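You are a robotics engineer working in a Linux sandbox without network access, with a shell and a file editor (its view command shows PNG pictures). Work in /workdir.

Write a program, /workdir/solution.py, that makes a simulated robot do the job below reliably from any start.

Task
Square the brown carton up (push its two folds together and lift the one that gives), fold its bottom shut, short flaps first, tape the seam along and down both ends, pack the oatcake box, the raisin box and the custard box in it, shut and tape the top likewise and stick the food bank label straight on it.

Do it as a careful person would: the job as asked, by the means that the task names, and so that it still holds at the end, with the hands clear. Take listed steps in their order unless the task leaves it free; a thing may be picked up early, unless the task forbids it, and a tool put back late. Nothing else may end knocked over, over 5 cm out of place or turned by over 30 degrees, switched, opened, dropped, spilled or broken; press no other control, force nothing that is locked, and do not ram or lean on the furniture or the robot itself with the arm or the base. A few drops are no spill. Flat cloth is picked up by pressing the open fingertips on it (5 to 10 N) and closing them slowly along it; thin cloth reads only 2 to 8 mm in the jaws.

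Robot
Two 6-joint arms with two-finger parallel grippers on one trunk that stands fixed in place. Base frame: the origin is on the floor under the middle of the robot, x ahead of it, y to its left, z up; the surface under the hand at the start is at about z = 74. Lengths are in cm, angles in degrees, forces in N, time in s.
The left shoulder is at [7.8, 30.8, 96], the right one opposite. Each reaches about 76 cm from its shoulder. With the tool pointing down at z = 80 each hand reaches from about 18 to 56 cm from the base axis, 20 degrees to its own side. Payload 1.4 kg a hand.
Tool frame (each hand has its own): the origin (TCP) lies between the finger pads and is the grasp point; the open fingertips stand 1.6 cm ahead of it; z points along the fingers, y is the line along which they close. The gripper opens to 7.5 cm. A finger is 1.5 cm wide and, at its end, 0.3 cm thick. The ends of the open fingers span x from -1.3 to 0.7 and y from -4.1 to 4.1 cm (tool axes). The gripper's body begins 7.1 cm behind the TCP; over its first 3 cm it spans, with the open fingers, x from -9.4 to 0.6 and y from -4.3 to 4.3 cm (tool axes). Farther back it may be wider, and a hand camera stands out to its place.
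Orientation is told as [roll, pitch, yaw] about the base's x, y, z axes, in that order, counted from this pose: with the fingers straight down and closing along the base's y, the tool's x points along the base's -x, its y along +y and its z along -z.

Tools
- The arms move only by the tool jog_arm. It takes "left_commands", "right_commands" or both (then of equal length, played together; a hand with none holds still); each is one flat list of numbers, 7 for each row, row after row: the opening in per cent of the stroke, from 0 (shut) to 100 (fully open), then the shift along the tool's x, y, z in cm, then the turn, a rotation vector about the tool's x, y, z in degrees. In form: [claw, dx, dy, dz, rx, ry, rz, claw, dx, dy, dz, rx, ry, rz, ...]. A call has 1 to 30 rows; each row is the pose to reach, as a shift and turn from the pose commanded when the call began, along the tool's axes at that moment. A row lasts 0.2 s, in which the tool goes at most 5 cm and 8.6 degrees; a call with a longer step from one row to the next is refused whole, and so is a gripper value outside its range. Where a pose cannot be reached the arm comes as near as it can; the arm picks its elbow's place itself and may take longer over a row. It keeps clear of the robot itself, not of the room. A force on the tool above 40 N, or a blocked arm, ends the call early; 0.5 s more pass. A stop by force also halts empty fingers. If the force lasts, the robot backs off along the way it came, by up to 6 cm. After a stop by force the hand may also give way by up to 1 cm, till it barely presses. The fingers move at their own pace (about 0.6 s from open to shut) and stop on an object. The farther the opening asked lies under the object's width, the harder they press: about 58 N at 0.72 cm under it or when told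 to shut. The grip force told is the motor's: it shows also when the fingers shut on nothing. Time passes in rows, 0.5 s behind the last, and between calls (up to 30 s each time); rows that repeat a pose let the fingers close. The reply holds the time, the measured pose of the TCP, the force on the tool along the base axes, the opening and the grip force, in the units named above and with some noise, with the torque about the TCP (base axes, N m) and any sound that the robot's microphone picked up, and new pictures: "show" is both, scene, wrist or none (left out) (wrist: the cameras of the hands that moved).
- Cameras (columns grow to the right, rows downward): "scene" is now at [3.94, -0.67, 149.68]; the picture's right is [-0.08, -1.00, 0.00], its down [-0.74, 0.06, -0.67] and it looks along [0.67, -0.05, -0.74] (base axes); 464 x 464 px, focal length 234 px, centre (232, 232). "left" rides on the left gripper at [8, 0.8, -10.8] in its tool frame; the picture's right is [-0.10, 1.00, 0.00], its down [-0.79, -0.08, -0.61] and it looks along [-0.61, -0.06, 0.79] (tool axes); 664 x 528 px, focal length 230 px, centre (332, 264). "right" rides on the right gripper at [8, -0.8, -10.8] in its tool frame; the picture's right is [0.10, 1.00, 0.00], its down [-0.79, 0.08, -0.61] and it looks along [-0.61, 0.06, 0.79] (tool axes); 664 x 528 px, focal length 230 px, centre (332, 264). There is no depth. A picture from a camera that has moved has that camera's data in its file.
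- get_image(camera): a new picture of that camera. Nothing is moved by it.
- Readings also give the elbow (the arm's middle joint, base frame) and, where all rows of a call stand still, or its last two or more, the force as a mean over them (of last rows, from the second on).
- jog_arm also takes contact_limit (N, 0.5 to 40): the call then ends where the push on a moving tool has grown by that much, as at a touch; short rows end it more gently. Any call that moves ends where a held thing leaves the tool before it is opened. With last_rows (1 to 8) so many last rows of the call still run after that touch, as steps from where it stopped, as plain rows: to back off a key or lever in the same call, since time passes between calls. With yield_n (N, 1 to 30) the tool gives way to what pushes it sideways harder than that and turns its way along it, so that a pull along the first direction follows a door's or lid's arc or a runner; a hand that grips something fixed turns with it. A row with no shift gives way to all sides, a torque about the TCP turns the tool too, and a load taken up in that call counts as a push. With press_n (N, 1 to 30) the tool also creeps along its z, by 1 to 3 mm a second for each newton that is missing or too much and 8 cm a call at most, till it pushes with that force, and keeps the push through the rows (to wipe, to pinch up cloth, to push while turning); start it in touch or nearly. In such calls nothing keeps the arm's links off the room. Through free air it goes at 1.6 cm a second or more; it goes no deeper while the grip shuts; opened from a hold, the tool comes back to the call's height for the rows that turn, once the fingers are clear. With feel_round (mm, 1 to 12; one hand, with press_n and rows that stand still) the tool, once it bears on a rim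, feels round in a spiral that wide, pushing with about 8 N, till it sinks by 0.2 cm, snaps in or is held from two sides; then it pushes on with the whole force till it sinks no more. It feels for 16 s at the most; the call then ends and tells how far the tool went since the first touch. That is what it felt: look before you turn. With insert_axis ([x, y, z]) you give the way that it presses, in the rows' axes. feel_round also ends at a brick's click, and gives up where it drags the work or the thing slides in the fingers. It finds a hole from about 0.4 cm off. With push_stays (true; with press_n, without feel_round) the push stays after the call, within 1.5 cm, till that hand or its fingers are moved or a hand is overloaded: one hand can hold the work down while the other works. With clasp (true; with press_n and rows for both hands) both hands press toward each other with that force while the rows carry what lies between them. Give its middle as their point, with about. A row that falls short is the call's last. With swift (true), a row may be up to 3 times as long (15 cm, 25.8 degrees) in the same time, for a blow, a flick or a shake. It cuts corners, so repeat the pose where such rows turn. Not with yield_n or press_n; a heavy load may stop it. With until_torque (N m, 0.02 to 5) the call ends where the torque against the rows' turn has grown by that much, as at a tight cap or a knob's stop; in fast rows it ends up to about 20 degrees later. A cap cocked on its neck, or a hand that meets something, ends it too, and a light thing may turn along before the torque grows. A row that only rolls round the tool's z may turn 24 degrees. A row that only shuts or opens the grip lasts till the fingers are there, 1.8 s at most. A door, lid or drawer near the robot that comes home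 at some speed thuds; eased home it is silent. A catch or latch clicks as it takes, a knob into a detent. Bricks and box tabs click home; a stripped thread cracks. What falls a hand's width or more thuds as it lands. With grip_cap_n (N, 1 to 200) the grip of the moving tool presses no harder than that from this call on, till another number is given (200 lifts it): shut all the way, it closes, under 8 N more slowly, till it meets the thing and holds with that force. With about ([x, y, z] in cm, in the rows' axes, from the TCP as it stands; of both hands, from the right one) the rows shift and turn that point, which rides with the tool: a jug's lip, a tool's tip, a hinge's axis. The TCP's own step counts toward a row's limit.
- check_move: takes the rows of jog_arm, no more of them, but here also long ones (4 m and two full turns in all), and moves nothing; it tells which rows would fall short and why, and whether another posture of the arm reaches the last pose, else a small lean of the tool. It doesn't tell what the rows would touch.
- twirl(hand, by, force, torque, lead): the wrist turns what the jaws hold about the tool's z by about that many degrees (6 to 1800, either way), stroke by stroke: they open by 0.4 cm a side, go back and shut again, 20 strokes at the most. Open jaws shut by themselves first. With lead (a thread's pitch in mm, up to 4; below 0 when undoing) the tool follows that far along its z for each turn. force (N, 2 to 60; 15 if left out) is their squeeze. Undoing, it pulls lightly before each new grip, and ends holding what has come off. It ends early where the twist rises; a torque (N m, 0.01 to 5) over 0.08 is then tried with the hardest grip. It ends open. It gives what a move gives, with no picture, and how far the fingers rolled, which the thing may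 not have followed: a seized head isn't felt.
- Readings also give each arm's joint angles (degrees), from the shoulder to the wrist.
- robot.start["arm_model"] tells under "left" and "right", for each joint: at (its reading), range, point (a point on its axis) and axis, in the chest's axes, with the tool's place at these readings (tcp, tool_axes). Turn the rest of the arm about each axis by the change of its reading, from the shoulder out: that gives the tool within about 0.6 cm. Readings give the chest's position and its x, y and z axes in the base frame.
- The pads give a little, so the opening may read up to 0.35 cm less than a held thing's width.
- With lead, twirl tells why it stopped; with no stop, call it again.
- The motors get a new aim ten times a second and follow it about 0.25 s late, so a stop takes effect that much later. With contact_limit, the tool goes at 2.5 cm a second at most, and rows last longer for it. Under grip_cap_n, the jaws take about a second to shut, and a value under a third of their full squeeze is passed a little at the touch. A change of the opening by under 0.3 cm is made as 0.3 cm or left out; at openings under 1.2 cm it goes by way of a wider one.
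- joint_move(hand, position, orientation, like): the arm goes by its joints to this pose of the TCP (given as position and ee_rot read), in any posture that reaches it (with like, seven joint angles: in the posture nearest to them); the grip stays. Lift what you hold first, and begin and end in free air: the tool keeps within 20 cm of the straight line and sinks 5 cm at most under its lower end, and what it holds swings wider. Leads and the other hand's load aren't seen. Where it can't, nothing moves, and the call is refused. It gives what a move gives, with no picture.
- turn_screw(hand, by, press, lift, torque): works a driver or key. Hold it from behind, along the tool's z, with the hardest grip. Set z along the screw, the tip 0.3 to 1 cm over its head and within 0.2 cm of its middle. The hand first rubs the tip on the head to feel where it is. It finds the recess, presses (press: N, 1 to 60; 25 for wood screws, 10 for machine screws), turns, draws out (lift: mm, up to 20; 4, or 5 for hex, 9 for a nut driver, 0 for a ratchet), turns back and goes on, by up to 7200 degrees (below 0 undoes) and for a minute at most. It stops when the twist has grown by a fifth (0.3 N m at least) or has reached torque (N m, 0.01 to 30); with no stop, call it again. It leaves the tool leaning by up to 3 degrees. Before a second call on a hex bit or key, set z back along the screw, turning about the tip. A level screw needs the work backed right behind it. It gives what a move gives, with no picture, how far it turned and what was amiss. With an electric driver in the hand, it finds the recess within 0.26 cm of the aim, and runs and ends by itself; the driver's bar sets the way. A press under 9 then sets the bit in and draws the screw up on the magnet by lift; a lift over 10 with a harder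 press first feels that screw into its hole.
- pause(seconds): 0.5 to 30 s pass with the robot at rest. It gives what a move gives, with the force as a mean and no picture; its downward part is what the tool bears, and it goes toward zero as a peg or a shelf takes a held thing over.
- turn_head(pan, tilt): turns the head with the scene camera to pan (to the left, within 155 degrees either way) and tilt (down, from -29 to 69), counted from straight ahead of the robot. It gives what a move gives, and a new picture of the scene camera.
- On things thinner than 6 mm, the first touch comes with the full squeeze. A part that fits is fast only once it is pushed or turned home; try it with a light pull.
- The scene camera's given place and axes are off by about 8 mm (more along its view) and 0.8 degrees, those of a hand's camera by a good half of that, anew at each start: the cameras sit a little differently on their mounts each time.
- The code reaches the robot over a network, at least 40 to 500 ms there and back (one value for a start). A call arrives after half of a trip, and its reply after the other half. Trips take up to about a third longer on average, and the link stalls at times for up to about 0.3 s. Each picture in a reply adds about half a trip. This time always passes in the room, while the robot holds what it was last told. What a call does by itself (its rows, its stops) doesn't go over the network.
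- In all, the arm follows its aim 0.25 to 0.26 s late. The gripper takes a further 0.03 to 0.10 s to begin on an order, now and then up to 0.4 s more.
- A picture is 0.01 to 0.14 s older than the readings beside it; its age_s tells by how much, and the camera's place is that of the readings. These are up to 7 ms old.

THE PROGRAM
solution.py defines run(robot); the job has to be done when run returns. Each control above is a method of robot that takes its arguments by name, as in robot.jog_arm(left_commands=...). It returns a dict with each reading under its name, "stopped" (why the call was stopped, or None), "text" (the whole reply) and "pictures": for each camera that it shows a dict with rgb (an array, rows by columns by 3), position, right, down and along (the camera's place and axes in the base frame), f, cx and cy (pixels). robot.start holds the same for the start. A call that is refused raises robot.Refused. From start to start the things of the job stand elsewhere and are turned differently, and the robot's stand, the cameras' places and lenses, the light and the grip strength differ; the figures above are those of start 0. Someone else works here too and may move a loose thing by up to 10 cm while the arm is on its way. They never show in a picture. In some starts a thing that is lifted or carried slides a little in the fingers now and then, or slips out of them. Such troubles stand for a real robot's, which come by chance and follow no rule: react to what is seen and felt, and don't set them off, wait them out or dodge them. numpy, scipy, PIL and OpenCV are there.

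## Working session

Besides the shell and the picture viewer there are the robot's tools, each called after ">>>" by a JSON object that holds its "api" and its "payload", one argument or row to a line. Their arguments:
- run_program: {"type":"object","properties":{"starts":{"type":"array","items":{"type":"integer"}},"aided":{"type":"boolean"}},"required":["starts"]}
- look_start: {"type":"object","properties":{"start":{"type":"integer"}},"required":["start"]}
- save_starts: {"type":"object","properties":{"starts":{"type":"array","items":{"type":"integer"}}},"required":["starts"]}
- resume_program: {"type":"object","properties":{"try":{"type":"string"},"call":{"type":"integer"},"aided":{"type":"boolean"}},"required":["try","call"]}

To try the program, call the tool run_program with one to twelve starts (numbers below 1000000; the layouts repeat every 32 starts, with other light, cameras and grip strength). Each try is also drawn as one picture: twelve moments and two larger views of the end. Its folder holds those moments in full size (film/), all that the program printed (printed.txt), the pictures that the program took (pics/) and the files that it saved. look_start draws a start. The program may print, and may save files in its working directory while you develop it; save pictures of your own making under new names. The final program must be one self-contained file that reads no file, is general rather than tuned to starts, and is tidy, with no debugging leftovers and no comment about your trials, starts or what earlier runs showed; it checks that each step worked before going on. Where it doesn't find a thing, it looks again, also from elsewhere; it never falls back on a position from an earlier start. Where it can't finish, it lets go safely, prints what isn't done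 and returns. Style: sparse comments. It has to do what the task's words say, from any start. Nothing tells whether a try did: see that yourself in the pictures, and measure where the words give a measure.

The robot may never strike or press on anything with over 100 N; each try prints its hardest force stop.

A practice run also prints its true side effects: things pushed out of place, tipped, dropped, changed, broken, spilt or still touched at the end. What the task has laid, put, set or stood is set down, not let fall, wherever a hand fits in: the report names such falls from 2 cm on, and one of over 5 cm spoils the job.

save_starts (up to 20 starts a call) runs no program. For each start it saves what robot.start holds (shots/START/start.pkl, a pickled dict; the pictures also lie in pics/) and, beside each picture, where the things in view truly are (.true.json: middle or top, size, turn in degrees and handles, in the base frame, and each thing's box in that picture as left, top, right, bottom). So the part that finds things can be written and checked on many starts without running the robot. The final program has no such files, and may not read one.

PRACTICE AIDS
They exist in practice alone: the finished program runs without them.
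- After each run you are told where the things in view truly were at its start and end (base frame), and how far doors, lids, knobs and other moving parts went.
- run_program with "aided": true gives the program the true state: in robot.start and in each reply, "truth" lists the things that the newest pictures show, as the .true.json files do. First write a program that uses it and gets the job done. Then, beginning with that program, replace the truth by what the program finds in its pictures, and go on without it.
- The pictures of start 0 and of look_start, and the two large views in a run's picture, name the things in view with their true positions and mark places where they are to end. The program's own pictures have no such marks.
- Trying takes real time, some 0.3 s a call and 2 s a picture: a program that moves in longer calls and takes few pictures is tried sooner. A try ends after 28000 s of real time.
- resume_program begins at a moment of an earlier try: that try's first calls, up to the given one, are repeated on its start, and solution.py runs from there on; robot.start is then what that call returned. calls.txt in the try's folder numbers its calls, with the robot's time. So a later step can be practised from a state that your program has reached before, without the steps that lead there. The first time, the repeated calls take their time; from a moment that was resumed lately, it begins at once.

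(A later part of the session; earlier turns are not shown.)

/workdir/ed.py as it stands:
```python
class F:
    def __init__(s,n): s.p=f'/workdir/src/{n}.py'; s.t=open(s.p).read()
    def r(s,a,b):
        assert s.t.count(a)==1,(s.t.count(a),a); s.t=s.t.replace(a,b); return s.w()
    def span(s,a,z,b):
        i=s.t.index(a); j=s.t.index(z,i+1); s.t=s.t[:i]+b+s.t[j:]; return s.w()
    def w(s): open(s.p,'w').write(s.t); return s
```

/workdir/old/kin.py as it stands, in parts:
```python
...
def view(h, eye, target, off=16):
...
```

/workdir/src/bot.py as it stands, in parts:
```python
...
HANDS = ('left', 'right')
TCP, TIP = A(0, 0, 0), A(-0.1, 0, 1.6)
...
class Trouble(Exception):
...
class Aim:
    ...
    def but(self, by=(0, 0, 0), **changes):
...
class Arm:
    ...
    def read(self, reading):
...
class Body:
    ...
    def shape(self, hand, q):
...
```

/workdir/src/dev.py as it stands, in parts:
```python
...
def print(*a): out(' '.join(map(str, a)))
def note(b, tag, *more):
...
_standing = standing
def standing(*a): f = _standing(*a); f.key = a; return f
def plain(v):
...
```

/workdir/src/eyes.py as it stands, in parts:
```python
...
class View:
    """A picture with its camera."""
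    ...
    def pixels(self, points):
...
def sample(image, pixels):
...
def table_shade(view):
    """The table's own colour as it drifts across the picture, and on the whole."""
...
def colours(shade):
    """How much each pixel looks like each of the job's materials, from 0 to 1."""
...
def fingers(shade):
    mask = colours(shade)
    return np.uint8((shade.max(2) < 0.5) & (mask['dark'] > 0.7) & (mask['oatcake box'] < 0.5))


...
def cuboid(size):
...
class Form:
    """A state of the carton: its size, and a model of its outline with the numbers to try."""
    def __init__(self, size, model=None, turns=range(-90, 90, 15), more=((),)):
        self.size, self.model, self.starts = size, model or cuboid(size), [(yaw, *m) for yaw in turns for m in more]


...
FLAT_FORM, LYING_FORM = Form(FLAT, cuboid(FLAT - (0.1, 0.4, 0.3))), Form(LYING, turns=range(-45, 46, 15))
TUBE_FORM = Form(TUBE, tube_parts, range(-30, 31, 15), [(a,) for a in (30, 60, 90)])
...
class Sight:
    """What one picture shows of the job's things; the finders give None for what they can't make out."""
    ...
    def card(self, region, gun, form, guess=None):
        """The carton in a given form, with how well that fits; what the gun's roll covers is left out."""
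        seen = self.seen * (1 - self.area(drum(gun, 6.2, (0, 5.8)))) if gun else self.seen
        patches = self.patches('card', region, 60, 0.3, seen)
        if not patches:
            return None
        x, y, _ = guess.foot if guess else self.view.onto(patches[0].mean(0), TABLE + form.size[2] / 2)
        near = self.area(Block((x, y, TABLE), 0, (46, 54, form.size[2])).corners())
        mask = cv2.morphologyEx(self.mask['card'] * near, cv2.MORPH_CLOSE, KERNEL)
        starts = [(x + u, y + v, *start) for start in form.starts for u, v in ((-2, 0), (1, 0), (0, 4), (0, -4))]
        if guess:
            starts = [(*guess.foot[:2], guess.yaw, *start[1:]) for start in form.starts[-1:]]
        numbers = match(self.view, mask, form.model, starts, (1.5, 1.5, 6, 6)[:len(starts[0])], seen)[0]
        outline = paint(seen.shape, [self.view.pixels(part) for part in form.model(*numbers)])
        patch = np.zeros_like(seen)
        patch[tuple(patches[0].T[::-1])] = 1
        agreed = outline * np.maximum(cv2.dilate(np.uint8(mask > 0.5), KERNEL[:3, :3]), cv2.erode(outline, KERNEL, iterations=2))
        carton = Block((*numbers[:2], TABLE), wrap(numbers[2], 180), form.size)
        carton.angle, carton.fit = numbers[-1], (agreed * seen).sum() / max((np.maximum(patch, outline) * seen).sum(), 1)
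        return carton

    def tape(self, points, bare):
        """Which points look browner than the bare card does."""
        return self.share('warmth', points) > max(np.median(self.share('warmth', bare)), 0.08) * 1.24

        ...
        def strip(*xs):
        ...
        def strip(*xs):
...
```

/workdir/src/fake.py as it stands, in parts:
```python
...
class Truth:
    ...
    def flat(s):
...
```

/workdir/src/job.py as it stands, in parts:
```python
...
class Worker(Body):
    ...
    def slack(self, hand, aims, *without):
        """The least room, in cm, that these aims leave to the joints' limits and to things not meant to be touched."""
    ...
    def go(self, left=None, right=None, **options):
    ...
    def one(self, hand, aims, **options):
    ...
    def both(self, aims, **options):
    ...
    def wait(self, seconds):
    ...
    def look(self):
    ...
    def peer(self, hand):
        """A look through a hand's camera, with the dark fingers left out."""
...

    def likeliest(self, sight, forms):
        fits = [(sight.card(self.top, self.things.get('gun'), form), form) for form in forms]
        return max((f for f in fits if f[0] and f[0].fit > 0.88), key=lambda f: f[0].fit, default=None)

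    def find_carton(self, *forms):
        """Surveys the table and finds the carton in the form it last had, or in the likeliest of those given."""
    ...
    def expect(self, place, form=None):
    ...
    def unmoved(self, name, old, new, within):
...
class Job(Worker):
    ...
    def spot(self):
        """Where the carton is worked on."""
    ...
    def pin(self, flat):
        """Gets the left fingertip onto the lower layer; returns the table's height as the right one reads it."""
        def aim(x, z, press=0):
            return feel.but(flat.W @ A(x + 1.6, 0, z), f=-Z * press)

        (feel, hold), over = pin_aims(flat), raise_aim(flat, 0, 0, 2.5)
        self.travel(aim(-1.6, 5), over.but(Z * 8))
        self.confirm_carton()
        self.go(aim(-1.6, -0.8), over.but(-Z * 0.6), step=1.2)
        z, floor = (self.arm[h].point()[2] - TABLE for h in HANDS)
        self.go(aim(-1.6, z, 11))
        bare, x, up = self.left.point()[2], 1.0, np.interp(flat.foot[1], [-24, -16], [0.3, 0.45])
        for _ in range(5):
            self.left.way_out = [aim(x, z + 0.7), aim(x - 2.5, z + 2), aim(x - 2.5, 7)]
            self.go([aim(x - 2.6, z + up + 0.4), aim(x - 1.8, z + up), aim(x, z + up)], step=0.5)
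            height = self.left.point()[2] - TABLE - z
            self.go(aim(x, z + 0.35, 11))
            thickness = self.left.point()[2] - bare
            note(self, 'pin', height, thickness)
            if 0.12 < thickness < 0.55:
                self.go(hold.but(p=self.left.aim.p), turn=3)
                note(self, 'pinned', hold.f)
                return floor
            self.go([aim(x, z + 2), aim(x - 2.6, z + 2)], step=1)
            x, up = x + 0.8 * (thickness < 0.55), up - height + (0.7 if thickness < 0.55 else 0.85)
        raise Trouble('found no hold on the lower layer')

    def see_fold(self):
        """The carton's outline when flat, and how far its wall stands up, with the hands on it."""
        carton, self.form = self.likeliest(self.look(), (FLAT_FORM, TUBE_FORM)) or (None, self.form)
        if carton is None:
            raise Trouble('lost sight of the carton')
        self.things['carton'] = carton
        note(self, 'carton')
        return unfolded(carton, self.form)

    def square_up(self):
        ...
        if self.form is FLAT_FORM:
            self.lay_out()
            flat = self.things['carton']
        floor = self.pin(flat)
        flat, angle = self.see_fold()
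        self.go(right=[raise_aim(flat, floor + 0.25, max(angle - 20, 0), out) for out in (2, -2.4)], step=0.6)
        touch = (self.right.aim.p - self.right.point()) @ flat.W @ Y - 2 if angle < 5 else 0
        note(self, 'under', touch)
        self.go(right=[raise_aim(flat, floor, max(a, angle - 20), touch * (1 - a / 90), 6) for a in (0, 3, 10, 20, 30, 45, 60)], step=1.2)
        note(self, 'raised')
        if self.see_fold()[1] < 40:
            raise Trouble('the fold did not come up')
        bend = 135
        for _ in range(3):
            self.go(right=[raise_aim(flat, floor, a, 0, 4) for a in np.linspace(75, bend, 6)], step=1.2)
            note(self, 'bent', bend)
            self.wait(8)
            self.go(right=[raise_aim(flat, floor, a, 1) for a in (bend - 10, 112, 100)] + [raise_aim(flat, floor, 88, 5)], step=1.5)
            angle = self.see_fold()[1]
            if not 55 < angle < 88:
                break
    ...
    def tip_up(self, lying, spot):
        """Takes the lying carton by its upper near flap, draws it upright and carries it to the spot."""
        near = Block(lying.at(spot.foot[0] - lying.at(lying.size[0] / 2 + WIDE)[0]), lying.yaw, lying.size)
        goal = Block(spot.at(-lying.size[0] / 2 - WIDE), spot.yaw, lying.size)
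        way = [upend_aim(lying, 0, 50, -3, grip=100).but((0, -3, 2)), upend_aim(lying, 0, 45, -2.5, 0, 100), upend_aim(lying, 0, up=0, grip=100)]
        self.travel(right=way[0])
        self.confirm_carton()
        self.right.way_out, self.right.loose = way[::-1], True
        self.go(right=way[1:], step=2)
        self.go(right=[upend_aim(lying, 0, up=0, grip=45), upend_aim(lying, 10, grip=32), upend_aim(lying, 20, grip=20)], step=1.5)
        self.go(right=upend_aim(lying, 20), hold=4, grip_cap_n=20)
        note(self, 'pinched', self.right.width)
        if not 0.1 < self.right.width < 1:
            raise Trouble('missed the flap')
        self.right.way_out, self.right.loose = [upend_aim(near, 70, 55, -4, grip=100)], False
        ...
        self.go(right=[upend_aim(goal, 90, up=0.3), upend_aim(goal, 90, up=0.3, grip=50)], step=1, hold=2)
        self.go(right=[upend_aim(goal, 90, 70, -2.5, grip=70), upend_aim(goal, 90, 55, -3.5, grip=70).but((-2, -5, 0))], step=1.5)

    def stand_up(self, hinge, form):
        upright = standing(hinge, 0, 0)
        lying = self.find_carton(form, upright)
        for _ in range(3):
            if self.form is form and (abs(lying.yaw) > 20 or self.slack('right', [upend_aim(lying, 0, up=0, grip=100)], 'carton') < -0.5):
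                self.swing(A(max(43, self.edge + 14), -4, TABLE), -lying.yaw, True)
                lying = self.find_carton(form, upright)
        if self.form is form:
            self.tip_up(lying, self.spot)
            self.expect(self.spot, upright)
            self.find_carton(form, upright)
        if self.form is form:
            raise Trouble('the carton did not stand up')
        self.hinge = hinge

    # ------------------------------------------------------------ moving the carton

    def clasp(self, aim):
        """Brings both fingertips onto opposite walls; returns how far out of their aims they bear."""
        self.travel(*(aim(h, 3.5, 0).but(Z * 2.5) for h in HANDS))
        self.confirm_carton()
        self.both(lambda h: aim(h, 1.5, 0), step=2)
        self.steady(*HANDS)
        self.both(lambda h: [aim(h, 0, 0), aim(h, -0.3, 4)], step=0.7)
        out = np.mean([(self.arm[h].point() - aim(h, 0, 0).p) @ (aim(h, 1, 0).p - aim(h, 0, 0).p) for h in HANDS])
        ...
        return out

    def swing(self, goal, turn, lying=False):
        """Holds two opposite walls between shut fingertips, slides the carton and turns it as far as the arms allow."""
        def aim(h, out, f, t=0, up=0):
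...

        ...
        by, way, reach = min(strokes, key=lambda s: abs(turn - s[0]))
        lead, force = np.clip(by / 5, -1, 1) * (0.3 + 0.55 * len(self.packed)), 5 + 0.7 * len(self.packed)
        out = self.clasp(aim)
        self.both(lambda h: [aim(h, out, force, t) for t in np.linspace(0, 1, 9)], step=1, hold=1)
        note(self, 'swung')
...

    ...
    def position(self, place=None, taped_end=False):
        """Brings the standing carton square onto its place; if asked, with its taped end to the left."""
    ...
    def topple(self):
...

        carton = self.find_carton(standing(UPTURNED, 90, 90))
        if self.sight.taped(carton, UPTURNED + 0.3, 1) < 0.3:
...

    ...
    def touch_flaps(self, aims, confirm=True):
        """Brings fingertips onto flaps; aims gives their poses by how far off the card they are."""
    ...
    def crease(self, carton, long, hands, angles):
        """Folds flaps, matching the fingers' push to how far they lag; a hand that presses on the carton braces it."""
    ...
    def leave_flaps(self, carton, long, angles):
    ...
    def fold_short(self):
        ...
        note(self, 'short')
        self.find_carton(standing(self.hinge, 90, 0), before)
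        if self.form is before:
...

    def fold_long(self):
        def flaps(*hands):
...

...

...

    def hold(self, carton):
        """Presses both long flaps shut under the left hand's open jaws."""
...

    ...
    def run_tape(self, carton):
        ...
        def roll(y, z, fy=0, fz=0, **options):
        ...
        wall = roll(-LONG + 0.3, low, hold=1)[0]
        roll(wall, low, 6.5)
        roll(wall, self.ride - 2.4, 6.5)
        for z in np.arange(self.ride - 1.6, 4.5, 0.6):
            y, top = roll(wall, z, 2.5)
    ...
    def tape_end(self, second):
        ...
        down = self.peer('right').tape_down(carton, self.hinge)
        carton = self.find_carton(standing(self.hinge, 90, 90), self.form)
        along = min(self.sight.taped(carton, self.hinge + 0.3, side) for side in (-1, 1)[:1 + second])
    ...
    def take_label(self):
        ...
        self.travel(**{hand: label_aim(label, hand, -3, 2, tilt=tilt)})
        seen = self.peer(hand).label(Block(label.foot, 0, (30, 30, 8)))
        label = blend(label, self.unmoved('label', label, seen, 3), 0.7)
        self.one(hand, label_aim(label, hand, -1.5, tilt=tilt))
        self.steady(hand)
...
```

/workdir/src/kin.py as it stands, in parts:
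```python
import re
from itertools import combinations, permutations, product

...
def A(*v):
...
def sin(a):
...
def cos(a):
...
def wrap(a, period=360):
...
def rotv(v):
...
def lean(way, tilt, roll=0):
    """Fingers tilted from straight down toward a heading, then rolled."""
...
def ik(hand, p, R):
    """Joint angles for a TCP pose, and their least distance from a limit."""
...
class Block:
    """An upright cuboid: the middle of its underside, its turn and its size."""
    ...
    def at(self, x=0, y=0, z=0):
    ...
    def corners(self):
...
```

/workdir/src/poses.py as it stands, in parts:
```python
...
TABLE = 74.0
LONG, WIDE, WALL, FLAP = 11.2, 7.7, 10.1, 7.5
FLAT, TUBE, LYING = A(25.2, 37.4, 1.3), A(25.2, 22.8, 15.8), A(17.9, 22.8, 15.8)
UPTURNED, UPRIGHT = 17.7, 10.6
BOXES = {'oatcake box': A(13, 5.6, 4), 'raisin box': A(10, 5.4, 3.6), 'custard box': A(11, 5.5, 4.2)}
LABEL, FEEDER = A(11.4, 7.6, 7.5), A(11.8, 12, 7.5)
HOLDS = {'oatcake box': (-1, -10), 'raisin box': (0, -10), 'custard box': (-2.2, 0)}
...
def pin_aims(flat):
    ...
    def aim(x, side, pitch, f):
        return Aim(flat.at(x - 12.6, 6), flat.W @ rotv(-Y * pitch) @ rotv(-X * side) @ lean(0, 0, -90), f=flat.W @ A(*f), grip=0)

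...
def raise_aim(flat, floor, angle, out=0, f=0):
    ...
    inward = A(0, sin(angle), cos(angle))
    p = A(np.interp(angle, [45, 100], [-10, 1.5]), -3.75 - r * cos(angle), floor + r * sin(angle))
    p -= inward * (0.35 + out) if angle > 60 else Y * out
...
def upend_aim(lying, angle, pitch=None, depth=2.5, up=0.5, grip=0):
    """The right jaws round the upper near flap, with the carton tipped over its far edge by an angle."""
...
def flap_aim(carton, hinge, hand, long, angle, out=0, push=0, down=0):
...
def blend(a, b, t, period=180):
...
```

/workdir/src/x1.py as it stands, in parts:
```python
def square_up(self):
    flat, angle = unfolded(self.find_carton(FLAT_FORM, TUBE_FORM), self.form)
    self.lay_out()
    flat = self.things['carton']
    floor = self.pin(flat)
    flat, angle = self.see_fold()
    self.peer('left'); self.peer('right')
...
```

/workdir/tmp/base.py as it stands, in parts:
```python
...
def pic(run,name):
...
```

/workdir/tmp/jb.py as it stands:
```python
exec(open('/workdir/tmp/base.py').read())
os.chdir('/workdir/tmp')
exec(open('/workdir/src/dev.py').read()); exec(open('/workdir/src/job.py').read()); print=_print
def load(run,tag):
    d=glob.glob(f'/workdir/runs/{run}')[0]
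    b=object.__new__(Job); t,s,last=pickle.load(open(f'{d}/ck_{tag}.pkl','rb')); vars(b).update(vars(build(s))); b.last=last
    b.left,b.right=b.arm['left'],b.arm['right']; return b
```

```bash
cd /workdir && sed -n 377,432p runs/108_start21/full.txt | cut -c1-130; grep -h "taped" runs/108_*/full.txt runs/10[0-7]_*/full.txt | cut -c1-30 | awk '{print $3,$4}' | sort | uniq -c | sort -k3 -n | head -40
```

```text
[held t1199] Le[-0.5 0.6 -0.2] lw=87 rtf=93
[unmoved t1204] tape gun [0.1 -0.8] -2.50 Le[-0.5 0.6 -0.2] Re[-0.  0.1 0.4] lw=87 rtf=93
[gun t1212] 2.18 Le[-0.5 0.6 -0.2] Re[0.1 -0.5 0.1] lw=87 rtf=93
[gunup t1214] red[60.2, -42.1, 85.6] y49 t1 [56.7 -49.5 85.3] Le[-0.5 0.6 -0.2] Re[0.1 -0.1 -0.8] lw=87 rtf=93
[roller t1225] [-2.2 -1.5 0. ] Le[-0.5 0.6 -0.2] Re[0.4 0. 0.4] lw=87 rtf=93
[roll t1228] -14.70 -5.60 0 0 [0. -14.6 -5.4] Le[-0.5 0.6 -0.3] Re[0.3 0.1 0.2] lw=87 rtf=93
[roll t1232] -10.90 -5.60 0 0 [-0. -12.3 -5.6] Le[-0.5 0.6 -0.3] Re[0.3 -1.4 -0. ] lw=87 rtf=93
  ! t1233 heard: rip
[roll t1233] -12.30 -5.60 6.50 0 [0.3 -11.4 -5.3] Le[-0.6 0.3 -0.3] Re[0.5 0.9 0.3] lw=87 rtf=93
[roll t1235] -12.30 -0.30 6.50 0 [0.3 -11.4 -0.3] Le[-0.5 0.3 -0.3] Re[0.5 0.9 -0. ] lw=87 rtf=93
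[roll t1236] -12.30 0.50 2.50 0 [0.2 -11.8  0.7] Le[-0.6 0.4 -0.3] Re[0.4 0.6 0.2] lw=87 rtf=93
[roll t1237] -12.30 1.10 2.50 0 [0.5 -11.6  1.4] Le[-0.6 0.4 -0.3] Re[0.7 0.8 0.3] lw=87 rtf=93
[roll t1238] -12.30 1.70 2.50 0 [0.9 -9.5 2.6] Le[-0.6 0.4 -0.3] Re[0.9 2.9 0.9] lw=87 rtf=93
[roll t1240] -9.50 2.30 0 -2 [-0.1 -9.  2.3] Le[-0.6 0.6 -0.3] Re[0.1 0.5 0. ] lw=87 rtf=93
  ! t1241 heard: snap, rip
[roll t1241] -9.90 2.20 0 -7.50 [-0.2 -9.4 2.2] Le[-0.5 0.6 -0.3] Re[0.  0.5 -0. ] lw=87 rtf=93
[roll t1242] -9.90 2.10 0 -7.50 [-0.1 -9.4 2.2] Le[-0.5 0.6 -0.3] Re[0.1 0.5 0.1] lw=87 rtf=93
  ! t1247 heard: rip, rip, rip
[roll t1247] 2.10 2.40 0.90 -7.50 [-0.4 2.3 2.2] Le[-0.5 0.6 -0.3] Re[0.  0.2 -0.2] lw=87 rtf=93
  ! t1251 heard: snap
[gundown t1257] red[60.4, -42.5, 86.4] y50 t1 [56.9 -49.9 86. ] 2.18 Le[-0.5 0.6 -0.3] Re[0.3 -0.5 0.9] lw=87 rtf=93
[survey t1280] fee[72.5 15.4]-31 gun[55.4 -50.3]50 
[carton t1280] [42.6 -0.5] 3.00 h10.9 a3 fit1.00 
[taped t1280] 1.00 1.80 
tape_end: the tape does not cover the seam and the end
[survey t1280] fee[72.5 15.4]-32 gun[55.5 -50.3]50 
[survey t1280] fee[72.5 15.4]-33 gun[55.5 -50.3]50 
[carton t1280] [42.6 -0.5] 3.40 h10.9 a3 fit1.00 
[unmoved t1287] carton [0. 0.] -0.70 1.00 Le[-0.2 0.7 -0.2] lw=87 rtf=93
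[held t1291] Le[-0.3 0.1 -0.3] lw=87 rtf=93
[unmoved t1295] tape gun [-0.1 -0.9] -1.90 Le[-0.3 0.1 -0.3] Re[0.2 -0.4 -0.2] lw=87 rtf=93
[gun t1303] 2.18 Le[-0.3 0.1 -0.3] Re[0.1 0. 0.5] lw=87 rtf=93
[gunup t1305] red[60.2, -42.3, 85.9] y50 t1 [57. -49.4 85.9] Le[-0.3 0.1 -0.3] Re[0.1 0.1 -0.2] lw=87 rtf=93
[roller t1316] [-1.7 -1.7 0. ] Le[-0.3 0.1 -0.3] Re[0. -0.1 0.1] lw=87 rtf=93
[roll t1319] -14.70 -5.60 0 0 [-0.5 -14.5 -5.3] Le[-0.3 0.2 -0.4] Re[-0.1 0.2 0.3] lw=87 rtf=93
[roll t1324] -10.90 -5.60 0 0 [-0.4 -12.3 -5.8] Le[-0.3 0.2 -0.4] Re[0.1 -1.4 -0.2] lw=87 rtf=93
  ! t1326 heard: rip
[roll t1326] -12.30 -5.60 6.50 0 [-0.1 -11.6 -5.6] Le[-0.3 -0.1 -0.3] Re[0.3 0.8 -0. ] lw=87 rtf=93
  ! t1328 heard: rip, snap, rip
[roll t1328] -12.30 -0.00 6.50 0 [-0.2 -11.6 -0.2] Le[-0.3 -0.1 -0.3] Re[0.1 0.7 -0.2] lw=87 rtf=93
[roll t1329] -12.30 0.80 2.50 0 [0.8 -10.6  1.7] Le[-0.4 0.1 -0.4] Re[1.1 1.8 1. ] lw=87 rtf=93
[roll t1330] -12.30 1.40 2.50 0 [0.7 -9.4 2.2] Le[-0.4 0.1 -0.4] Re[1. 3. 0.8] lw=87 rtf=93
  ! t1332 heard: rip
[roll t1332] -9.50 1.90 0 -2 [-0.4 -9.1 1.8] Le[-0.4 0.2 -0.4] Re[-0.1 0.4 -0. ] lw=87 rtf=93
[roll t1333] -9.90 1.70 0 -7.50 [-0.3 -9.4 1.7] Le[-0.4 0.2 -0.4] Re[0.1 0.5 -0. ] lw=87 rtf=93
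[roll t1334] -9.90 1.60 0 -7.50 [-0.2 -9.5 1.7] Le[-0.4 0.2 -0.4] Re[0.1 0.5 0. ] lw=87 rtf=93
  ! t1338 heard: rip, rip, rip
[roll t1338] 2.10 1.90 0.90 -7.50 [0. 2.4 1.6] Le[-0.4 0.2 -0.4] Re[0.1 0.3 -0.2] lw=87 rtf=93
  ! t1342 heard: snap
[gundown t1349] red[58.6, -42.1, 85.6] y47 t1 [55.2 -49.1 85.6] 2.18 Le[-0.4 0.2 -0.4] Re[0. -0.4 0.5] lw=87 rtf=93
[survey t1373] fee[72.5 15.4]-32 gun[53.6 -49.9]47 
[carton t1373] [42.6 -0.5] 3.00 h10.9 a3 fit1.00 
[taped t1373] 1.00 6.20 
== tape4 1372.8
[survey t1373] fee[72.5 15.4]-31 gun[53.5 -49.9]47 
[carton t1373] [42.6 -0.4] 3.40 h10.9 a3 fit1.00 
      2 0.00 0.00
      1 1.00 1.80
      4 1.00 5.40
      3 1.00 5.60
      1 0.85 5.80
      7 1.00 5.80
      1 1.00 6.00
      5 1.00 6.20
```

```bash
cd /workdir && cp -r src src_bak108 && cat > tmp/e1.py <<'EOF'
from ed import F
e=F('eyes')
e.r("""    mask = colours(shade)
    return np.uint8((shade.max(2) < 0.5) & (mask['dark'] > 0.7) & (mask['oatcake box'] < 0.5))
""","""    return np.uint8((shade.max(2) < 0.5) & (np.abs(colours(shade)['warmth'] - 0.01) < 0.075))
""")
e.r("""        self.size, self.model, self.starts = size, model or cuboid(size), [(yaw, *m) for yaw in turns for m in more]
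""","""        self.size, self.model, self.turns, self.more = size, model or cuboid(size), turns, more
""")
e.span("def standing(","\n\nFLAT_FORM","""def standing(hinge, short=90, near=90, far=90):
    \"\"\"The carton on end, with its upper flaps folded by so many degrees.\"\"\"
    def parts(x, y, yaw):
        body = Block((x, y, TABLE), wrap(yaw, 180), (2 * WIDE - 0.1, 2 * LONG - 0.1, hinge + 0.2))
        flaps = [[body.at(s * (WIDE - r * sin(a)), v, hinge + r * cos(a)) for v in (-11, 11) for r in (0, FLAP)] for s, a in ((1, far), (-1, near))]
        flaps += [[body.at(u, s * (LONG - r * sin(short)), hinge + r * cos(short)) for u in (-7.5, 7.5) for r in (0, 7)] for s in (1, -1)]
        return [body.corners(), *flaps]

    return Form(A(2 * WIDE + 0.4, 2 * LONG + 0.4, hinge + max(FLAP * cos(min(near, far)), 0.3)), parts)
""")
e.r("""        starts = [(x + u, y + v, *start) for start in form.starts for u, v in ((-2, 0), (1, 0), (0, 4), (0, -4))]
        if guess:
            starts = [(*guess.foot[:2], guess.yaw, *start[1:]) for start in form.starts[-1:]]
""","""        places = [(x, y, guess.yaw)] if guess else [(x + u, y + v, yaw) for yaw in form.turns for u, v in ((-2, 0), (1, 0), (0, 4), (0, -4))]
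        starts = [(*place, *more) for place in places for more in form.more]
""")
e.r("""    def tape(self, points, bare):""","""    def open_above(self, carton):
        \"\"\"Whether the carton's dim inside shows at its top rather than at its near side.\"\"\"
        x, _, z = carton.size
        faces = [[[carton.at(*point) for point in ((t * x / 2, y, z), (-x / 2, y, z * (1 + t) / 2))] for t in (-0.5, 0, 0.5)] for y in range(-7, 8)]
        top, near = np.median(sample(self.shade.mean(2), self.view.pixels(np.array(faces))), (0, 1))
        return top < near

    def tape(self, points, bare):""")
p=F('poses')
p.r("flat.at(x - 12.6, 6), flat.W @ rotv(-Y","flat.at(x - 12.6, 6.8 - side * 0.03), flat.W @ rotv(-Y")
p.r("[45, 100], [-10, 1.5])","[45, 100], [-9, 1.5])")
j=F('job')
j.r("""    def likeliest(self, sight, forms):
        fits = [(sight.card(self.top, self.things.get('gun'), form), form) for form in forms]
""","""    def likeliest(self, sight, forms, guesses=()):
        fits = [(sight.card(self.top, self.things.get('gun'), form, guess), form) for form, guess in zip_longest(forms, guesses)]
""")
F('kin').r("permutations, product","permutations, product, zip_longest")
j.r("tries=4","tries=6")
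j.r("""                self.go(hold.but(p=self.left.aim.p), turn=3)
""","""                hold = hold.but(p=self.left.aim.p)
                self.go(hold, turn=3)
                self.left.way_out = [hold.but(flat.W @ A(*by), f=Z * 0) for by in ((0, 0, 0.4), (-2, 0, 1.7), (-3, 0, 7))]
""")
j.r("""    def see_fold(self):""","""    def see_fold(self, flat):""")
j.r("""        carton, self.form = self.likeliest(self.look(), (FLAT_FORM, TUBE_FORM)) or (None, self.form)
""","""        guesses = flat, Block(flat.at(0, 7.6), flat.yaw, TUBE)
        carton, self.form = self.likeliest(self.look(), (FLAT_FORM, TUBE_FORM), guesses) or (None, self.form)
""")
j.t=j.t.replace("self.see_fold()","self.see_fold(flat)"); j.w()
j.r("""touch * (1 - a / 90), 6) for a in""","""touch * (1 - a / 90), 6 if a < 5 else 4.5)
                       for a in""")
j.r("bend = 135","bend = 139")
j.r("""        goal = Block(spot.at(-lying.size[0] / 2 - WIDE), spot.yaw, lying.size)""","""        goal = Block(spot.at(-lying.size[0] / 2 - WIDE - 1), spot.yaw, lying.size)""")
j.r("""[upend_aim(goal, 90, 70, -2.5, grip=70), upend_aim(goal, 90, 55, -3.5, grip=70).but((-2, -5, 0))]""","""[upend_aim(goal, 90, 60, -5, grip=70), upend_aim(goal, 90, 50, -6, grip=70).but((-2, -3, 0))]""")
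j.span("    def stand_up(","    # ------------------------------------------------------------ moving the carton","""    def stand_up(self, hinge, form):
        def lying():
            right = upright if self.sight.open_above(self.find_carton(form, upright)) else form
            if self.form is not right:
                self.find_carton(right)
            return self.things['carton'] if right is form else None

        upright = standing(hinge, 0, 0, 0)
        for _ in range(4):
            carton = lying()
            if carton is None:
                self.hinge = hinge
                return
            if abs(carton.yaw) > 20 or self.slack('right', [upend_aim(carton, 0, up=0, grip=100)], 'carton') < -0.5:
                self.swing(A(max(43, self.edge + 14), -4, TABLE), -carton.yaw, True)
            else:
                self.tip_up(carton, self.spot)
                self.expect(self.spot, upright)
        raise Trouble('the carton did not stand up')

""")
j.r("""        self.both(lambda h: [aim(h, 0, 0), aim(h, -0.3, 4)], step=0.7)""","""        self.both(lambda h: [aim(h, 0, 0), aim(h, -0.3, min(force, 4))], step=0.7)""")
j.r("def clasp(self, aim):","def clasp(self, aim, force):")
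j.r("""5 + 0.7 * len(self.packed)
        out = self.clasp(aim)""","""1.8 if self.form is TUBE_FORM else 5 + 0.7 * len(self.packed)
        out = self.clasp(aim, force)""")
j.r("        out = self.clasp(aim)\n","        out = self.clasp(aim, 6)\n")
j.t=j.t.replace("standing(UPTURNED, 90, 90)","standing(UPTURNED)").replace("standing(self.hinge, 90, 90)","standing(self.hinge)").replace("standing(self.hinge, 90, 0), before","standing(self.hinge, 90, 0, 0), before"); j.w()
j.span("    def fold_long(","    def hold(self","""    def long_flaps(self):
        \"\"\"Finds the carton, and by how much its near and its far flap are folded.\"\"\"
        forms = {standing(self.hinge, 90, *pair): dict(zip(HANDS, pair)) for pair in product((0, 25, 53), repeat=2)}
        self.find_carton(*forms)
        note(self, 'flaps', forms[self.form])
        return forms[self.form]

    def fold_empty(self, carton, hand, start):
        \"\"\"One hand folds a long flap while the other braces the opposite wall.\"\"\"
        def brace(*more):
            return flap_aim(carton, self.hinge, other, True, 0, *more).but(-Z * 7.3)

        other = HANDS[hand == 'left']
        self.touch_flaps(lambda out: {hand: flap_aim(carton, self.hinge, hand, True, start, out), other: brace(out)})
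        self.one(other, brace(0, 1))
        self.crease(carton, True, [hand], [a for a in LONG_STEPS if a > start])
        self.go(**{hand: flap_aim(carton, self.hinge, hand, True, 90, 0, 9), other: brace(0)})
        self.wait(4)
        self.leave_flaps(carton, True, {hand: 90})
        self.go(**{hand: flap_aim(carton, self.hinge, hand, True, 0, 3), other: brace(3)}, step=2)

    def fold_packed(self, carton, start):
        \"\"\"The right hand keeps its short flap down under the near flap; the left then steadies the carton on that one.\"\"\"
        def flap(hand):
            return lambda out: {hand: flap_aim(carton, self.hinge, hand, True, start[hand], out)}

        def short(*more):
            return flap_aim(carton, self.hinge, 'right', False, *more).but(carton.W @ X * 2.6, R=carton.W @ lean(90, 32), at=TIP, grip=0)

        aside = Block(carton.at(0, 5), carton.yaw, carton.size)
        self.touch_flaps(lambda out: {**flap('left')(out), 'right': short(45, out)})
        self.go(right=[short(70, 0, 2), short(95, 0, 11)], step=1)
        self.crease(carton, True, ['left'], [a for a in LONG_STEPS[:8] if a > start['left']])
        self.go(right=[short(85), short(50, 3), short(30, 5)], step=1.5)
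        self.crease(carton, True, ['left'], LONG_STEPS[8:])
        self.leave_flaps(carton, True, {'left': 90})
        self.go([flap_aim(aside, self.hinge, 'left', True, *more) for more in ((45, 1.5), (56,), (74, 0, 3), (90, 0, 11))], step=1.2)
        self.touch_flaps(flap('right'), False)
        self.crease(carton, True, ['right'], [a for a in LONG_STEPS if a > start['right']])
        self.go(flap_aim(aside, self.hinge, 'left', True, 90, 0, 9), flap_aim(carton, self.hinge, 'right', True, 90, 0, 9))
        self.wait(4)
        self.leave_flaps(carton, True, {'right': 90})
        self.leave_flaps(aside, True, {'left': 90})
        self.go(self.left.aim.but((0, 3, 4)), self.right.aim.but((-1, -6, 3)))

    def fold_long(self):
        for _ in range(4):
            folded = self.long_flaps()
            if min(folded.values()) > 40:
                return
            carton, start = self.position(), {h: max(angle - 12, 0) for h, angle in folded.items()}
            if self.packed:
                self.fold_packed(carton, start)
            else:
                hand = 'right' if folded['right'] < 40 else 'left'
                self.fold_empty(carton, hand, start[hand])
            note(self, 'short')
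        raise Trouble('a long flap still stands')

""")
p.r("UPTURNED, UPRIGHT = 17.7, 10.6\n","UPTURNED, UPRIGHT = 17.7, 10.6\nLONG_STEPS = 12, 18, 24, 30, 36, 43, 50, 58, 66, 74, 82, 90\n")
j.r("""        roll(wall, low, 6.5)
        roll(wall, self.ride - 2.4, 6.5)
""","""        pressed = min(roll(wall, low, 6.5)[0], wall + 1)
        roll(pressed, low, 6.5)
        roll(pressed, self.ride - 2.4, 6.5)
""")
j.r("""        seen = self.peer(hand).label(Block(label.foot, 0, (30, 30, 8)))
        label = blend(label, self.unmoved('label', label, seen, 3), 0.7)
""","""        self.unmoved('label', label, self.peer(hand).label(Block(label.foot, 0, (30, 30, 8))), 3)
""")
EOF
python3 -c "exec(open('tmp/e1.py').read())" && cat tmp/base.py && ls runs/108_start21 | head -40
```

```text
import sys
exec(''.join(open(f'/workdir/src/{f}.py').read() for f in ['kin','bot','poses','eyes']))
np.set_printoptions(precision=1, suppress=True, linewidth=200)
import json,glob,pickle,os
from PIL import Image
def pic(run,name):
    f=sorted(glob.glob(f'/workdir/runs/{run}*/pics/{name}*.png'))[0] if not str(run).startswith('shots') else f'/workdir/{run}/pics/000_{name}.png'
    d=json.load(open(f[:-4]+'.json')); d['rgb']=np.array(Image.open(f).convert('RGB')); return d
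def save(ims,cols=2,f='/workdir/tmp/m.png'):
    ims=[np.uint8(np.clip(i if i.ndim==3 else np.dstack([i*255]*3),0,255)) for i in ims]
    h=max(i.shape[0] for i in ims); w=max(i.shape[1] for i in ims); M=np.zeros((h*((len(ims)+cols-1)//cols),w*cols,3),np.uint8)
    for k,i in enumerate(ims): M[k//cols*h:k//cols*h+i.shape[0],k%cols*w:k%cols*w+i.shape[1]]=i
    Image.fromarray(M).save(f)
calls.txt
ck_begin.pkl
ck_clear.pkl
ck_label.pkl
ck_long1.pkl
ck_long2.pkl
ck_pack1.pkl
ck_pack2.pkl
ck_pack3.pkl
ck_room.pkl
ck_short1.pkl
ck_short2.pkl
ck_smooth.pkl
ck_square.pkl
ck_stow.pkl
ck_tape1.pkl
ck_tape2.pkl
ck_tape3.pkl
ck_tape4.pkl
ck_topple.pkl
ck_upend.pkl
ck_upright.pkl
film
film.png
full.txt
pics
printed.txt
solution.py
```

```bash
cd /workdir && head -5 runs/108_start21/calls.txt && ls runs/108_start21/pics | head -12 && cat runs/108_start21/pics/$(ls runs/108_start21/pics | grep json | sed -n 5p) | head -c 600; cat >> tmp/jb.py <<'EOF'
def at(run,tag):
    b=load(run,tag); d=glob.glob(f'/workdir/runs/{run}')[0]
    calls=[l.split() for l in open(d+'/calls.txt') if l[0].isdigit()]
    n=int(min(calls,key=lambda c:abs(float(c[1])-b.last['t']))[0].strip(':.'))
    while n<len(calls) and 'get_image' in ' '.join(calls[n]): n+=1
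    k=max(int(os.path.basename(f)[:-10]) for f in glob.glob(d+'/pics/*_scene.png') if int(os.path.basename(f)[:-10])<=n)
    view=View(pic(run,f'{k:03d}_scene'),b.mount['scene']); b.k=k
    arms = np.vstack([b.shape(h, ik(h, arm.p, arm.R)[0]) for h, arm in b.arm.items()])
    b.sight=Sight(view,table_shade(view)[0],arms); return b
EOF
cat > tmp/t1.py <<'EOF'
exec(open('/workdir/tmp/jb.py').read())
for d in sorted(glob.glob('/workdir/runs/10[1-8]_start*')):
    run=os.path.basename(d); o=''
    for tag,forms in (('square',(TUBE_FORM,standing(UPTURNED,0,0,0))),('upend',(TUBE_FORM,standing(UPTURNED,0,0,0))),('topple',(LYING_FORM,standing(UPRIGHT,0,0,0))),('upright',(LYING_FORM,standing(UPRIGHT,0,0,0)))):
        if not os.path.exists(f'{d}/ck_{tag}.pkl'): continue
        b=at(run,tag); o+=f' | {tag}'
        for f in forms:
            c=b.sight.card(b.top,b.things['gun'],f); x,_,z=c.size
            faces = [[[c.at(*point) for point in ((t * x / 2, y, z), (-x / 2, y, z * (1 + t) / 2))] for t in (-0.5, 0, 0.5)] for y in range(-7, 8)]
            top, near = np.median(sample(b.sight.shade.mean(2), b.sight.view.pixels(np.array(faces))), (0, 1))
            o+=f' {c.fit:.2f}:{top:.2f}/{near:.2f}'
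    if o: print(run,o)
EOF
python3 tmp/t1.py
```

```text
1 3.4 s jog_arm
2 4.8 s turn_head
3 5.2 s get_image
4 5.6 s get_image
5 6.2 s get_image
000_left.json
000_left.png
000_right.json
000_right.png
000_scene.json
000_scene.png
002_scene.json
002_scene.png
003_scene.json
003_scene.png
004_scene.json
004_scene.png
{"position": [1.38, 0.0, 147.05], "right": [-0.0004, -1.0, 0.0], "down": [-0.9316, 0.0004, -0.3634], "along": [0.3634, -0.0002, -0.9316], "f": 186.7, "cx": 232.0, "cy": 232.0, "age_s": 0.047}101_start13  | square 0.76:0.93/0.65 0.83:0.68/1.10 | upend 0.91:0.65/0.61 0.87:0.65/0.60 | topple 0.96:0.60/0.49 0.97:0.59/0.50 | upright 0.96:0.60/0.49 0.97:0.59/0.50
101_start18  | square 0.77:0.67/0.62 0.81:0.65/1.09 | upend 0.78:0.68/0.58 0.81:0.64/1.06
101_start2  | square 0.75:0.93/0.63 0.79:0.65/0.99 | upend 0.83:0.65/0.44 0.83:0.66/0.62
101_start21  | square 0.70:0.94/0.74 0.83:0.64/0.60 | upend 0.91:0.68/0.60 0.89:0.65/0.60
101_start22  | square 0.76:0.94/0.59 0.84:0.65/1.04 | upend 0.88:0.65/0.69 0.80:0.66/0.64 | topple 0.95:0.58/0.47 0.96:0.57/0.50 | upright 0.95:0.58/0.47 0.96:0.57/0.50
101_start26  | square 0.71:0.97/0.84 0.85:0.61/0.73 | upend 0.89:0.63/0.54 0.82:0.65/0.56
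101_start29  | square 0.71:0.99/0.57 0.83:0.64/0.47
101_start5  | square 0.76:0.82/0.61 0.82:0.66/0.97 | upend 0.89:0.62/0.80 0.89:0.62/0.92 | topple 0.95:0.58/0.47 0.96:0.58/0.49 | upright 0.95:0.58/0.47 0.96:0.58/0.49
106_start30  | square 0.84:0.97/0.64 0.78:0.62/0.52 | upend 0.94:0.62/0.38 0.90:0.65/0.58
108_start1  | square 0.93:0.63/0.62 0.86:0.61/0.84 | upend 0.83:0.96/0.62 0.84:0.61/0.66
108_start21  | square 0.80:1.00/0.64 0.83:0.62/0.56 | upend 0.88:0.63/0.58 0.83:0.67/0.59 | topple 0.96:0.55/0.48 0.96:0.55/0.49 | upright 0.96:0.55/0.48 0.96:0.55/0.49
108_start25  | square 0.85:0.67/0.37 0.83:0.62/0.95 | upend 0.89:0.67/0.63 0.82:0.67/0.56 | topple 0.96:0.61/0.49 0.97:0.61/0.53 | upright 0.96:0.61/0.49 0.97:0.61/0.53
108_start26  | square 0.99:0.67/0.64 0.85:0.65/0.64 | upend 0.83:0.79/0.65 0.83:0.67/0.47
108_start29  | square 0.79:1.00/0.64 0.82:0.62/0.40 | upend 0.89:0.66/0.58 0.85:0.67/0.62
108_start30  | square 0.80:0.97/0.65 0.83:0.62/0.49 | upend 0.95:0.62/0.37 0.82:0.64/0.38 | topple 0.96:0.54/0.51 0.96:0.54/0.51
108_start31  | square 0.83:0.92/0.64 0.86:0.59/0.58 | upend 0.90:0.64/0.54 0.89:0.62/0.40
108_start5  | square 0.76:0.95/0.60 0.83:0.65/0.98 | upend 0.89:0.61/0.92 0.88:0.60/0.67
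108_start8  | square 0.77:0.97/0.59 0.80:0.67/0.60 | upend 0.90:0.66/0.60 0.85:0.69/0.61 | topple 0.95:0.59/0.47 0.96:0.58/0.49 | upright 0.95:0.59/0.47 0.96:0.58/0.49
```

```bash
cd /workdir && ls runs/108_start21/pics | grep png | tr '\n' ' ' | sed 's/.png//g'; echo; grep -n "get_image" runs/108_start21/calls.txt | cut -d: -f2 | awk '{printf "%s:%s ", $1, $2}'; cat pt.py
```

```text
000_left 000_right 000_scene 002_scene 003_scene 004_scene 005_scene 008_left 021_scene 025_left 041_scene 045_left 061_scene 062_scene 063_scene 065_scene 072_scene 075_scene 082_scene 086_scene 091_scene 096_scene 097_scene 099_scene 110_scene 111_scene 113_scene 122_scene 124_scene 147_scene 148_scene 150_scene 180_scene 181_scene 183_right 191_scene 192_scene 194_scene 203_scene 205_scene 211_right 223_scene 251_right 253_scene 254_scene 255_scene 257_scene 266_scene 268_scene 277_scene 279_scene 287_scene 289_scene 298_scene 300_scene 305_right 317_scene 343_right 345_scene 346_scene 347_scene 349_scene 358_scene 359_scene 361_scene 370_scene 371_scene 372_scene 375_left 383_scene 392_left 394_scene 397_left 406_scene 415_left 417_scene 420_left 429_scene 436_left 438_scene 440_scene 461_scene 462_scene 464_scene 514_scene 515_scene 516_scene 518_scene 524_right 536_scene 557_scene 559_right 566_scene 567_scene 569_scene 576_right 589_scene 612_right 615_scene 616_scene 617_scene 619_scene 628_scene 630_scene 639_scene 641_scene 650_scene 652_scene 660_scene 662_scene 669_right 682_scene 704_right 706_scene 707_scene 708_scene 710_scene 715_right 728_scene 751_right 753_scene 754_scene 756_left 765_scene 777_scene 779_scene 788_scene 790_right 797_scene 798_scene 799_scene 800_scene 
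3:5.2 4:5.6 5:6.2 8:10.8 18:27.9 21:33.5 34:54.1 37:59.5 50:79.4 51:80.1 52:80.8 54:85.8 59:97.8 61:103.7 67:114.5 70:122.9 74:140.5 78:152.7 79:153.5 81:159.8 90:184.8 91:185.6 93:191.5 101:205.0 103:210.8 124:242.8 125:243.7 127:250.2 155:288.4 156:289.2 158:292.7 165:306.4 166:307.0 168:312.3 177:328.4 179:334.1 185:343.9 196:363.5 222:418.6 224:424.0 225:424.8 226:425.4 228:430.7 237:448.4 239:453.7 248:471.2 250:476.5 258:491.7 260:497.0 269:514.6 271:520.3 276:528.9 287:548.0 312:601.2 314:606.9 315:607.7 316:608.4 318:612.9 327:631.3 328:631.9 330:638.5 339:661.3 340:662.1 341:662.9 344:666.9 352:683.1 361:698.7 363:703.9 366:710.5 375:725.7 384:741.5 386:746.5 389:753.0 398:770.0 405:781.4 407:786.3 409:792.2 430:824.0 431:824.7 433:830.9 482:899.5 483:900.2 484:900.7 486:906.1 492:915.9 504:935.9 525:980.9 527:985.0 534:1001.4 535:1002.0 537:1007.6 544:1018.2 557:1039.4 580:1089.7 582:1095.1 583:1095.8 584:1096.3 586:1102.1 595:1120.8 597:1126.1 606:1144.6 608:1149.8 617:1168.4 619:1174.4 627:1187.9 629:1193.5 636:1203.9 649:1225.0 671:1274.8 673:1280.2 674:1280.8 675:1281.4 677:1287.0 682:1295.5 695:1316.7 718:1367.7 720:1373.1 721:1373.7 723:1378.9 732:1392.2 744:1424.0 746:1429.5 755:1453.8 757:1458.1 764:1471.7 765:1472.2 766:1472.7 import sys,glob,os
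# pt.py run start t0 t1 : pictures taken between these times
run,st,t0,t1=sys.argv[1:5]; d=f'/workdir/runs/{run}_start{st}'
calls=[l.split() for l in open(d+'/calls.txt') if l[0].isdigit()]
shots=[c for c in calls if c[3] in('get_image','turn_head')]
pics=sorted((f for f in map(os.path.basename,glob.glob(d+'/pics/*.png')) if not f.startswith('000')),key=lambda f:int(f.split('_')[0]))
print(' '.join(f'{p[:-4]}@{c[1]}#{c[0]}' for c,p in zip(shots[::-1][:len(pics)][::-1],pics) if float(t0)<=float(c[1])<=float(t1)))
```

```bash
cd /workdir && python3 - <<'EOF'
t=open('tmp/jb.py').read(); t=t[:t.index('def at(run,tag)')]
t+='''def shots(run):
    d=f'/workdir/runs/{run}'; calls=[l.split() for l in open(d+'/calls.txt') if l[0].isdigit()]
    s=[c for c in calls if c[3] in('get_image','turn_head')]
    pics=sorted((f for f in map(os.path.basename,glob.glob(d+'/pics/*.png')) if not f.startswith('000')),key=lambda f:int(f.split('_')[0]))
    return [(float(c[1]),p[:-4]) for c,p in zip(s[::-1][:len(pics)][::-1],pics)]
def at(run,tag,t=None):
    b=load(run,tag); t=t or b.last['t']+0.4
    b.k=min((s for s in shots(run) if 'scene' in s[1]),key=lambda s:abs(s[0]-t))[1]
    view=View(pic(run,b.k),b.mount['scene'])
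    arms = np.vstack([b.shape(h, ik(h, arm.p, arm.R)[0]) for h, arm in b.arm.items()])
    b.sight=Sight(view,table_shade(view)[0],arms); return b
'''
open('tmp/jb.py','w').write(t)
EOF
python3 tmp/t1.py
```

```text
101_start13  | square 0.99:0.69/0.44 0.93:0.69/0.45 | upend 0.92:0.36/0.53 1.00:0.35/0.57 | topple 0.99:0.69/0.41 0.98:0.69/0.40 | upright 0.99:0.32/0.51 0.98:0.31/0.52
101_start18  | square 1.00:0.68/0.43 0.91:0.68/0.46 | upend 0.93:0.32/0.46 0.97:0.33/0.51
101_start2  | square 0.99:0.68/0.43 0.91:0.68/0.44 | upend 0.92:0.33/0.47 0.96:0.36/0.53
101_start21  | square 0.99:0.66/0.49 0.92:0.68/0.50 | upend 0.92:0.41/0.53 0.99:0.36/0.56
101_start22  | square 0.99:0.69/0.37 0.93:0.69/0.39 | upend 0.90:0.29/0.50 1.00:0.30/0.53 | topple 1.00:0.65/0.44 0.99:0.65/0.43 | upright 0.99:0.29/0.49 1.00:0.27/0.51
101_start26  | square 0.97:0.66/0.46 0.93:0.68/0.51 | upend 0.91:0.39/0.57 1.00:0.31/0.57
101_start29  | square 0.99:0.67/0.48 0.90:0.68/0.49
101_start5  | square 0.99:0.66/0.47 0.93:0.66/0.51 | upend 0.92:0.30/0.52 0.99:0.30/0.56 | topple 1.00:0.65/0.44 0.98:0.65/0.44 | upright 0.98:0.34/0.49 0.99:0.32/0.50
106_start30  | square 0.99:0.63/0.51 0.93:0.66/0.51 | upend 0.92:0.36/0.53 0.99:0.31/0.56
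108_start1  | square 0.99:0.66/0.51 0.90:0.67/0.54 | upend 0.94:0.37/0.50 0.99:0.30/0.53
108_start21  | square 1.00:0.65/0.54 0.91:0.67/0.55 | upend 0.92:0.36/0.56 1.00:0.33/0.57 | topple 1.00:0.64/0.53 0.98:0.64/0.49 | upright 0.99:0.29/0.52 0.99:0.31/0.54
108_start25  | square 0.99:0.70/0.42 0.91:0.70/0.63 | upend 0.91:0.39/0.53 0.99:0.34/0.58 | topple 0.99:0.69/0.49 0.98:0.69/0.47 | upright 0.99:0.35/0.53 0.99:0.34/0.55
108_start26  | square 0.97:0.69/0.54 0.92:0.71/0.56 | upend 0.90:0.39/0.57 0.99:0.30/0.57
108_start29  | square 0.98:0.67/0.50 0.90:0.68/0.54 | upend 0.87:0.39/0.54 0.94:0.35/0.57
108_start30  | square 0.99:0.64/0.50 0.92:0.67/0.51 | upend 0.93:0.38/0.54 1.00:0.33/0.56 | topple 1.00:0.63/0.48 0.99:0.63/0.47
108_start31  | square 0.98:0.64/0.48 0.92:0.67/0.50 | upend 0.90:0.34/0.53 0.98:0.28/0.54
108_start5  | square 0.99:0.66/0.40 0.93:0.67/0.42 | upend 0.93:0.36/0.51 0.97:0.30/0.54
108_start8  | square 0.95:0.69/0.48 0.89:0.70/0.51 | upend 0.88:0.31/0.52 0.94:0.31/0.54 | topple 1.00:0.67/0.44 0.98:0.67/0.44 | upright 0.99:0.34/0.49 1.00:0.35/0.50
```

```bash
cd /workdir && cat > tmp/t2.py <<'EOF'
exec(open('/workdir/tmp/jb.py').read())
import time
for d in sorted(glob.glob('/workdir/runs/108_start*')):
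    run=os.path.basename(d)
    for tag in ('short1','long1','short2','long2'):
        if not os.path.exists(f'{d}/ck_{tag}.pkl'): continue
        b=at(run,tag); t=time.process_time()
        r=sorted([(round(b.sight.card(b.top,b.things['gun'],standing(b.hinge,90,*p)).fit,3),p) for p in product((0,25,53),repeat=2)])[::-1]
        print(run,tag,' '.join(f'{f}{p}' for f,p in r[:5]),round(time.process_time()-t,1))
EOF
python3 tmp/t2.py
```

```text
108_start1 short1 0.991(0, 0) 0.986(53, 0) 0.986(25, 0) 0.881(0, 25) 0.88(53, 25) 0.9
108_start21 short1 0.991(0, 0) 0.986(53, 0) 0.986(25, 0) 0.894(0, 25) 0.886(25, 25) 0.9
108_start21 long1 0.996(53, 53) 0.987(25, 53) 0.987(0, 53) 0.922(53, 25) 0.915(25, 25) 0.9
108_start21 short2 0.993(0, 0) 0.986(53, 0) 0.985(25, 0) 0.873(0, 25) 0.868(53, 25) 0.8
108_start21 long2 0.992(53, 53) 0.985(25, 53) 0.984(0, 53) 0.925(53, 25) 0.917(0, 25) 0.9
108_start25 short1 0.985(0, 0) 0.98(53, 0) 0.977(25, 0) 0.867(0, 25) 0.864(53, 25) 0.8
108_start25 long1 0.992(53, 53) 0.984(25, 53) 0.974(0, 53) 0.929(53, 25) 0.918(25, 25) 0.9
108_start26 short1 0.99(0, 0) 0.983(53, 0) 0.981(25, 0) 0.879(53, 25) 0.877(0, 25) 0.9
108_start26 long1 0.985(53, 25) 0.981(25, 25) 0.971(0, 25) 0.92(25, 53) 0.919(0, 53) 1.0
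108_start30 short1 0.989(0, 0) 0.985(53, 0) 0.985(25, 0) 0.886(0, 25) 0.884(53, 25) 0.9
108_start30 long1 0.993(53, 53) 0.988(25, 53) 0.985(0, 53) 0.914(53, 25) 0.908(0, 25) 0.9
108_start5 short1 0.996(0, 0) 0.989(53, 0) 0.988(25, 0) 0.877(0, 25) 0.872(53, 25) 0.8
108_start8 short1 0.955(0, 0) 0.948(53, 0) 0.947(25, 0) 0.838(53, 25) 0.836(0, 25) 0.8
108_start8 long1 0.994(53, 53) 0.985(25, 53) 0.977(0, 53) 0.93(53, 25) 0.924(53, 0) 0.9
108_start8 short2 0.992(0, 0) 0.988(53, 0) 0.986(25, 0) 0.864(0, 25) 0.86(25, 25) 0.9
108_start8 long2 0.991(53, 53) 0.986(0, 53) 0.985(25, 53) 0.938(53, 25) 0.935(0, 25) 0.8
```

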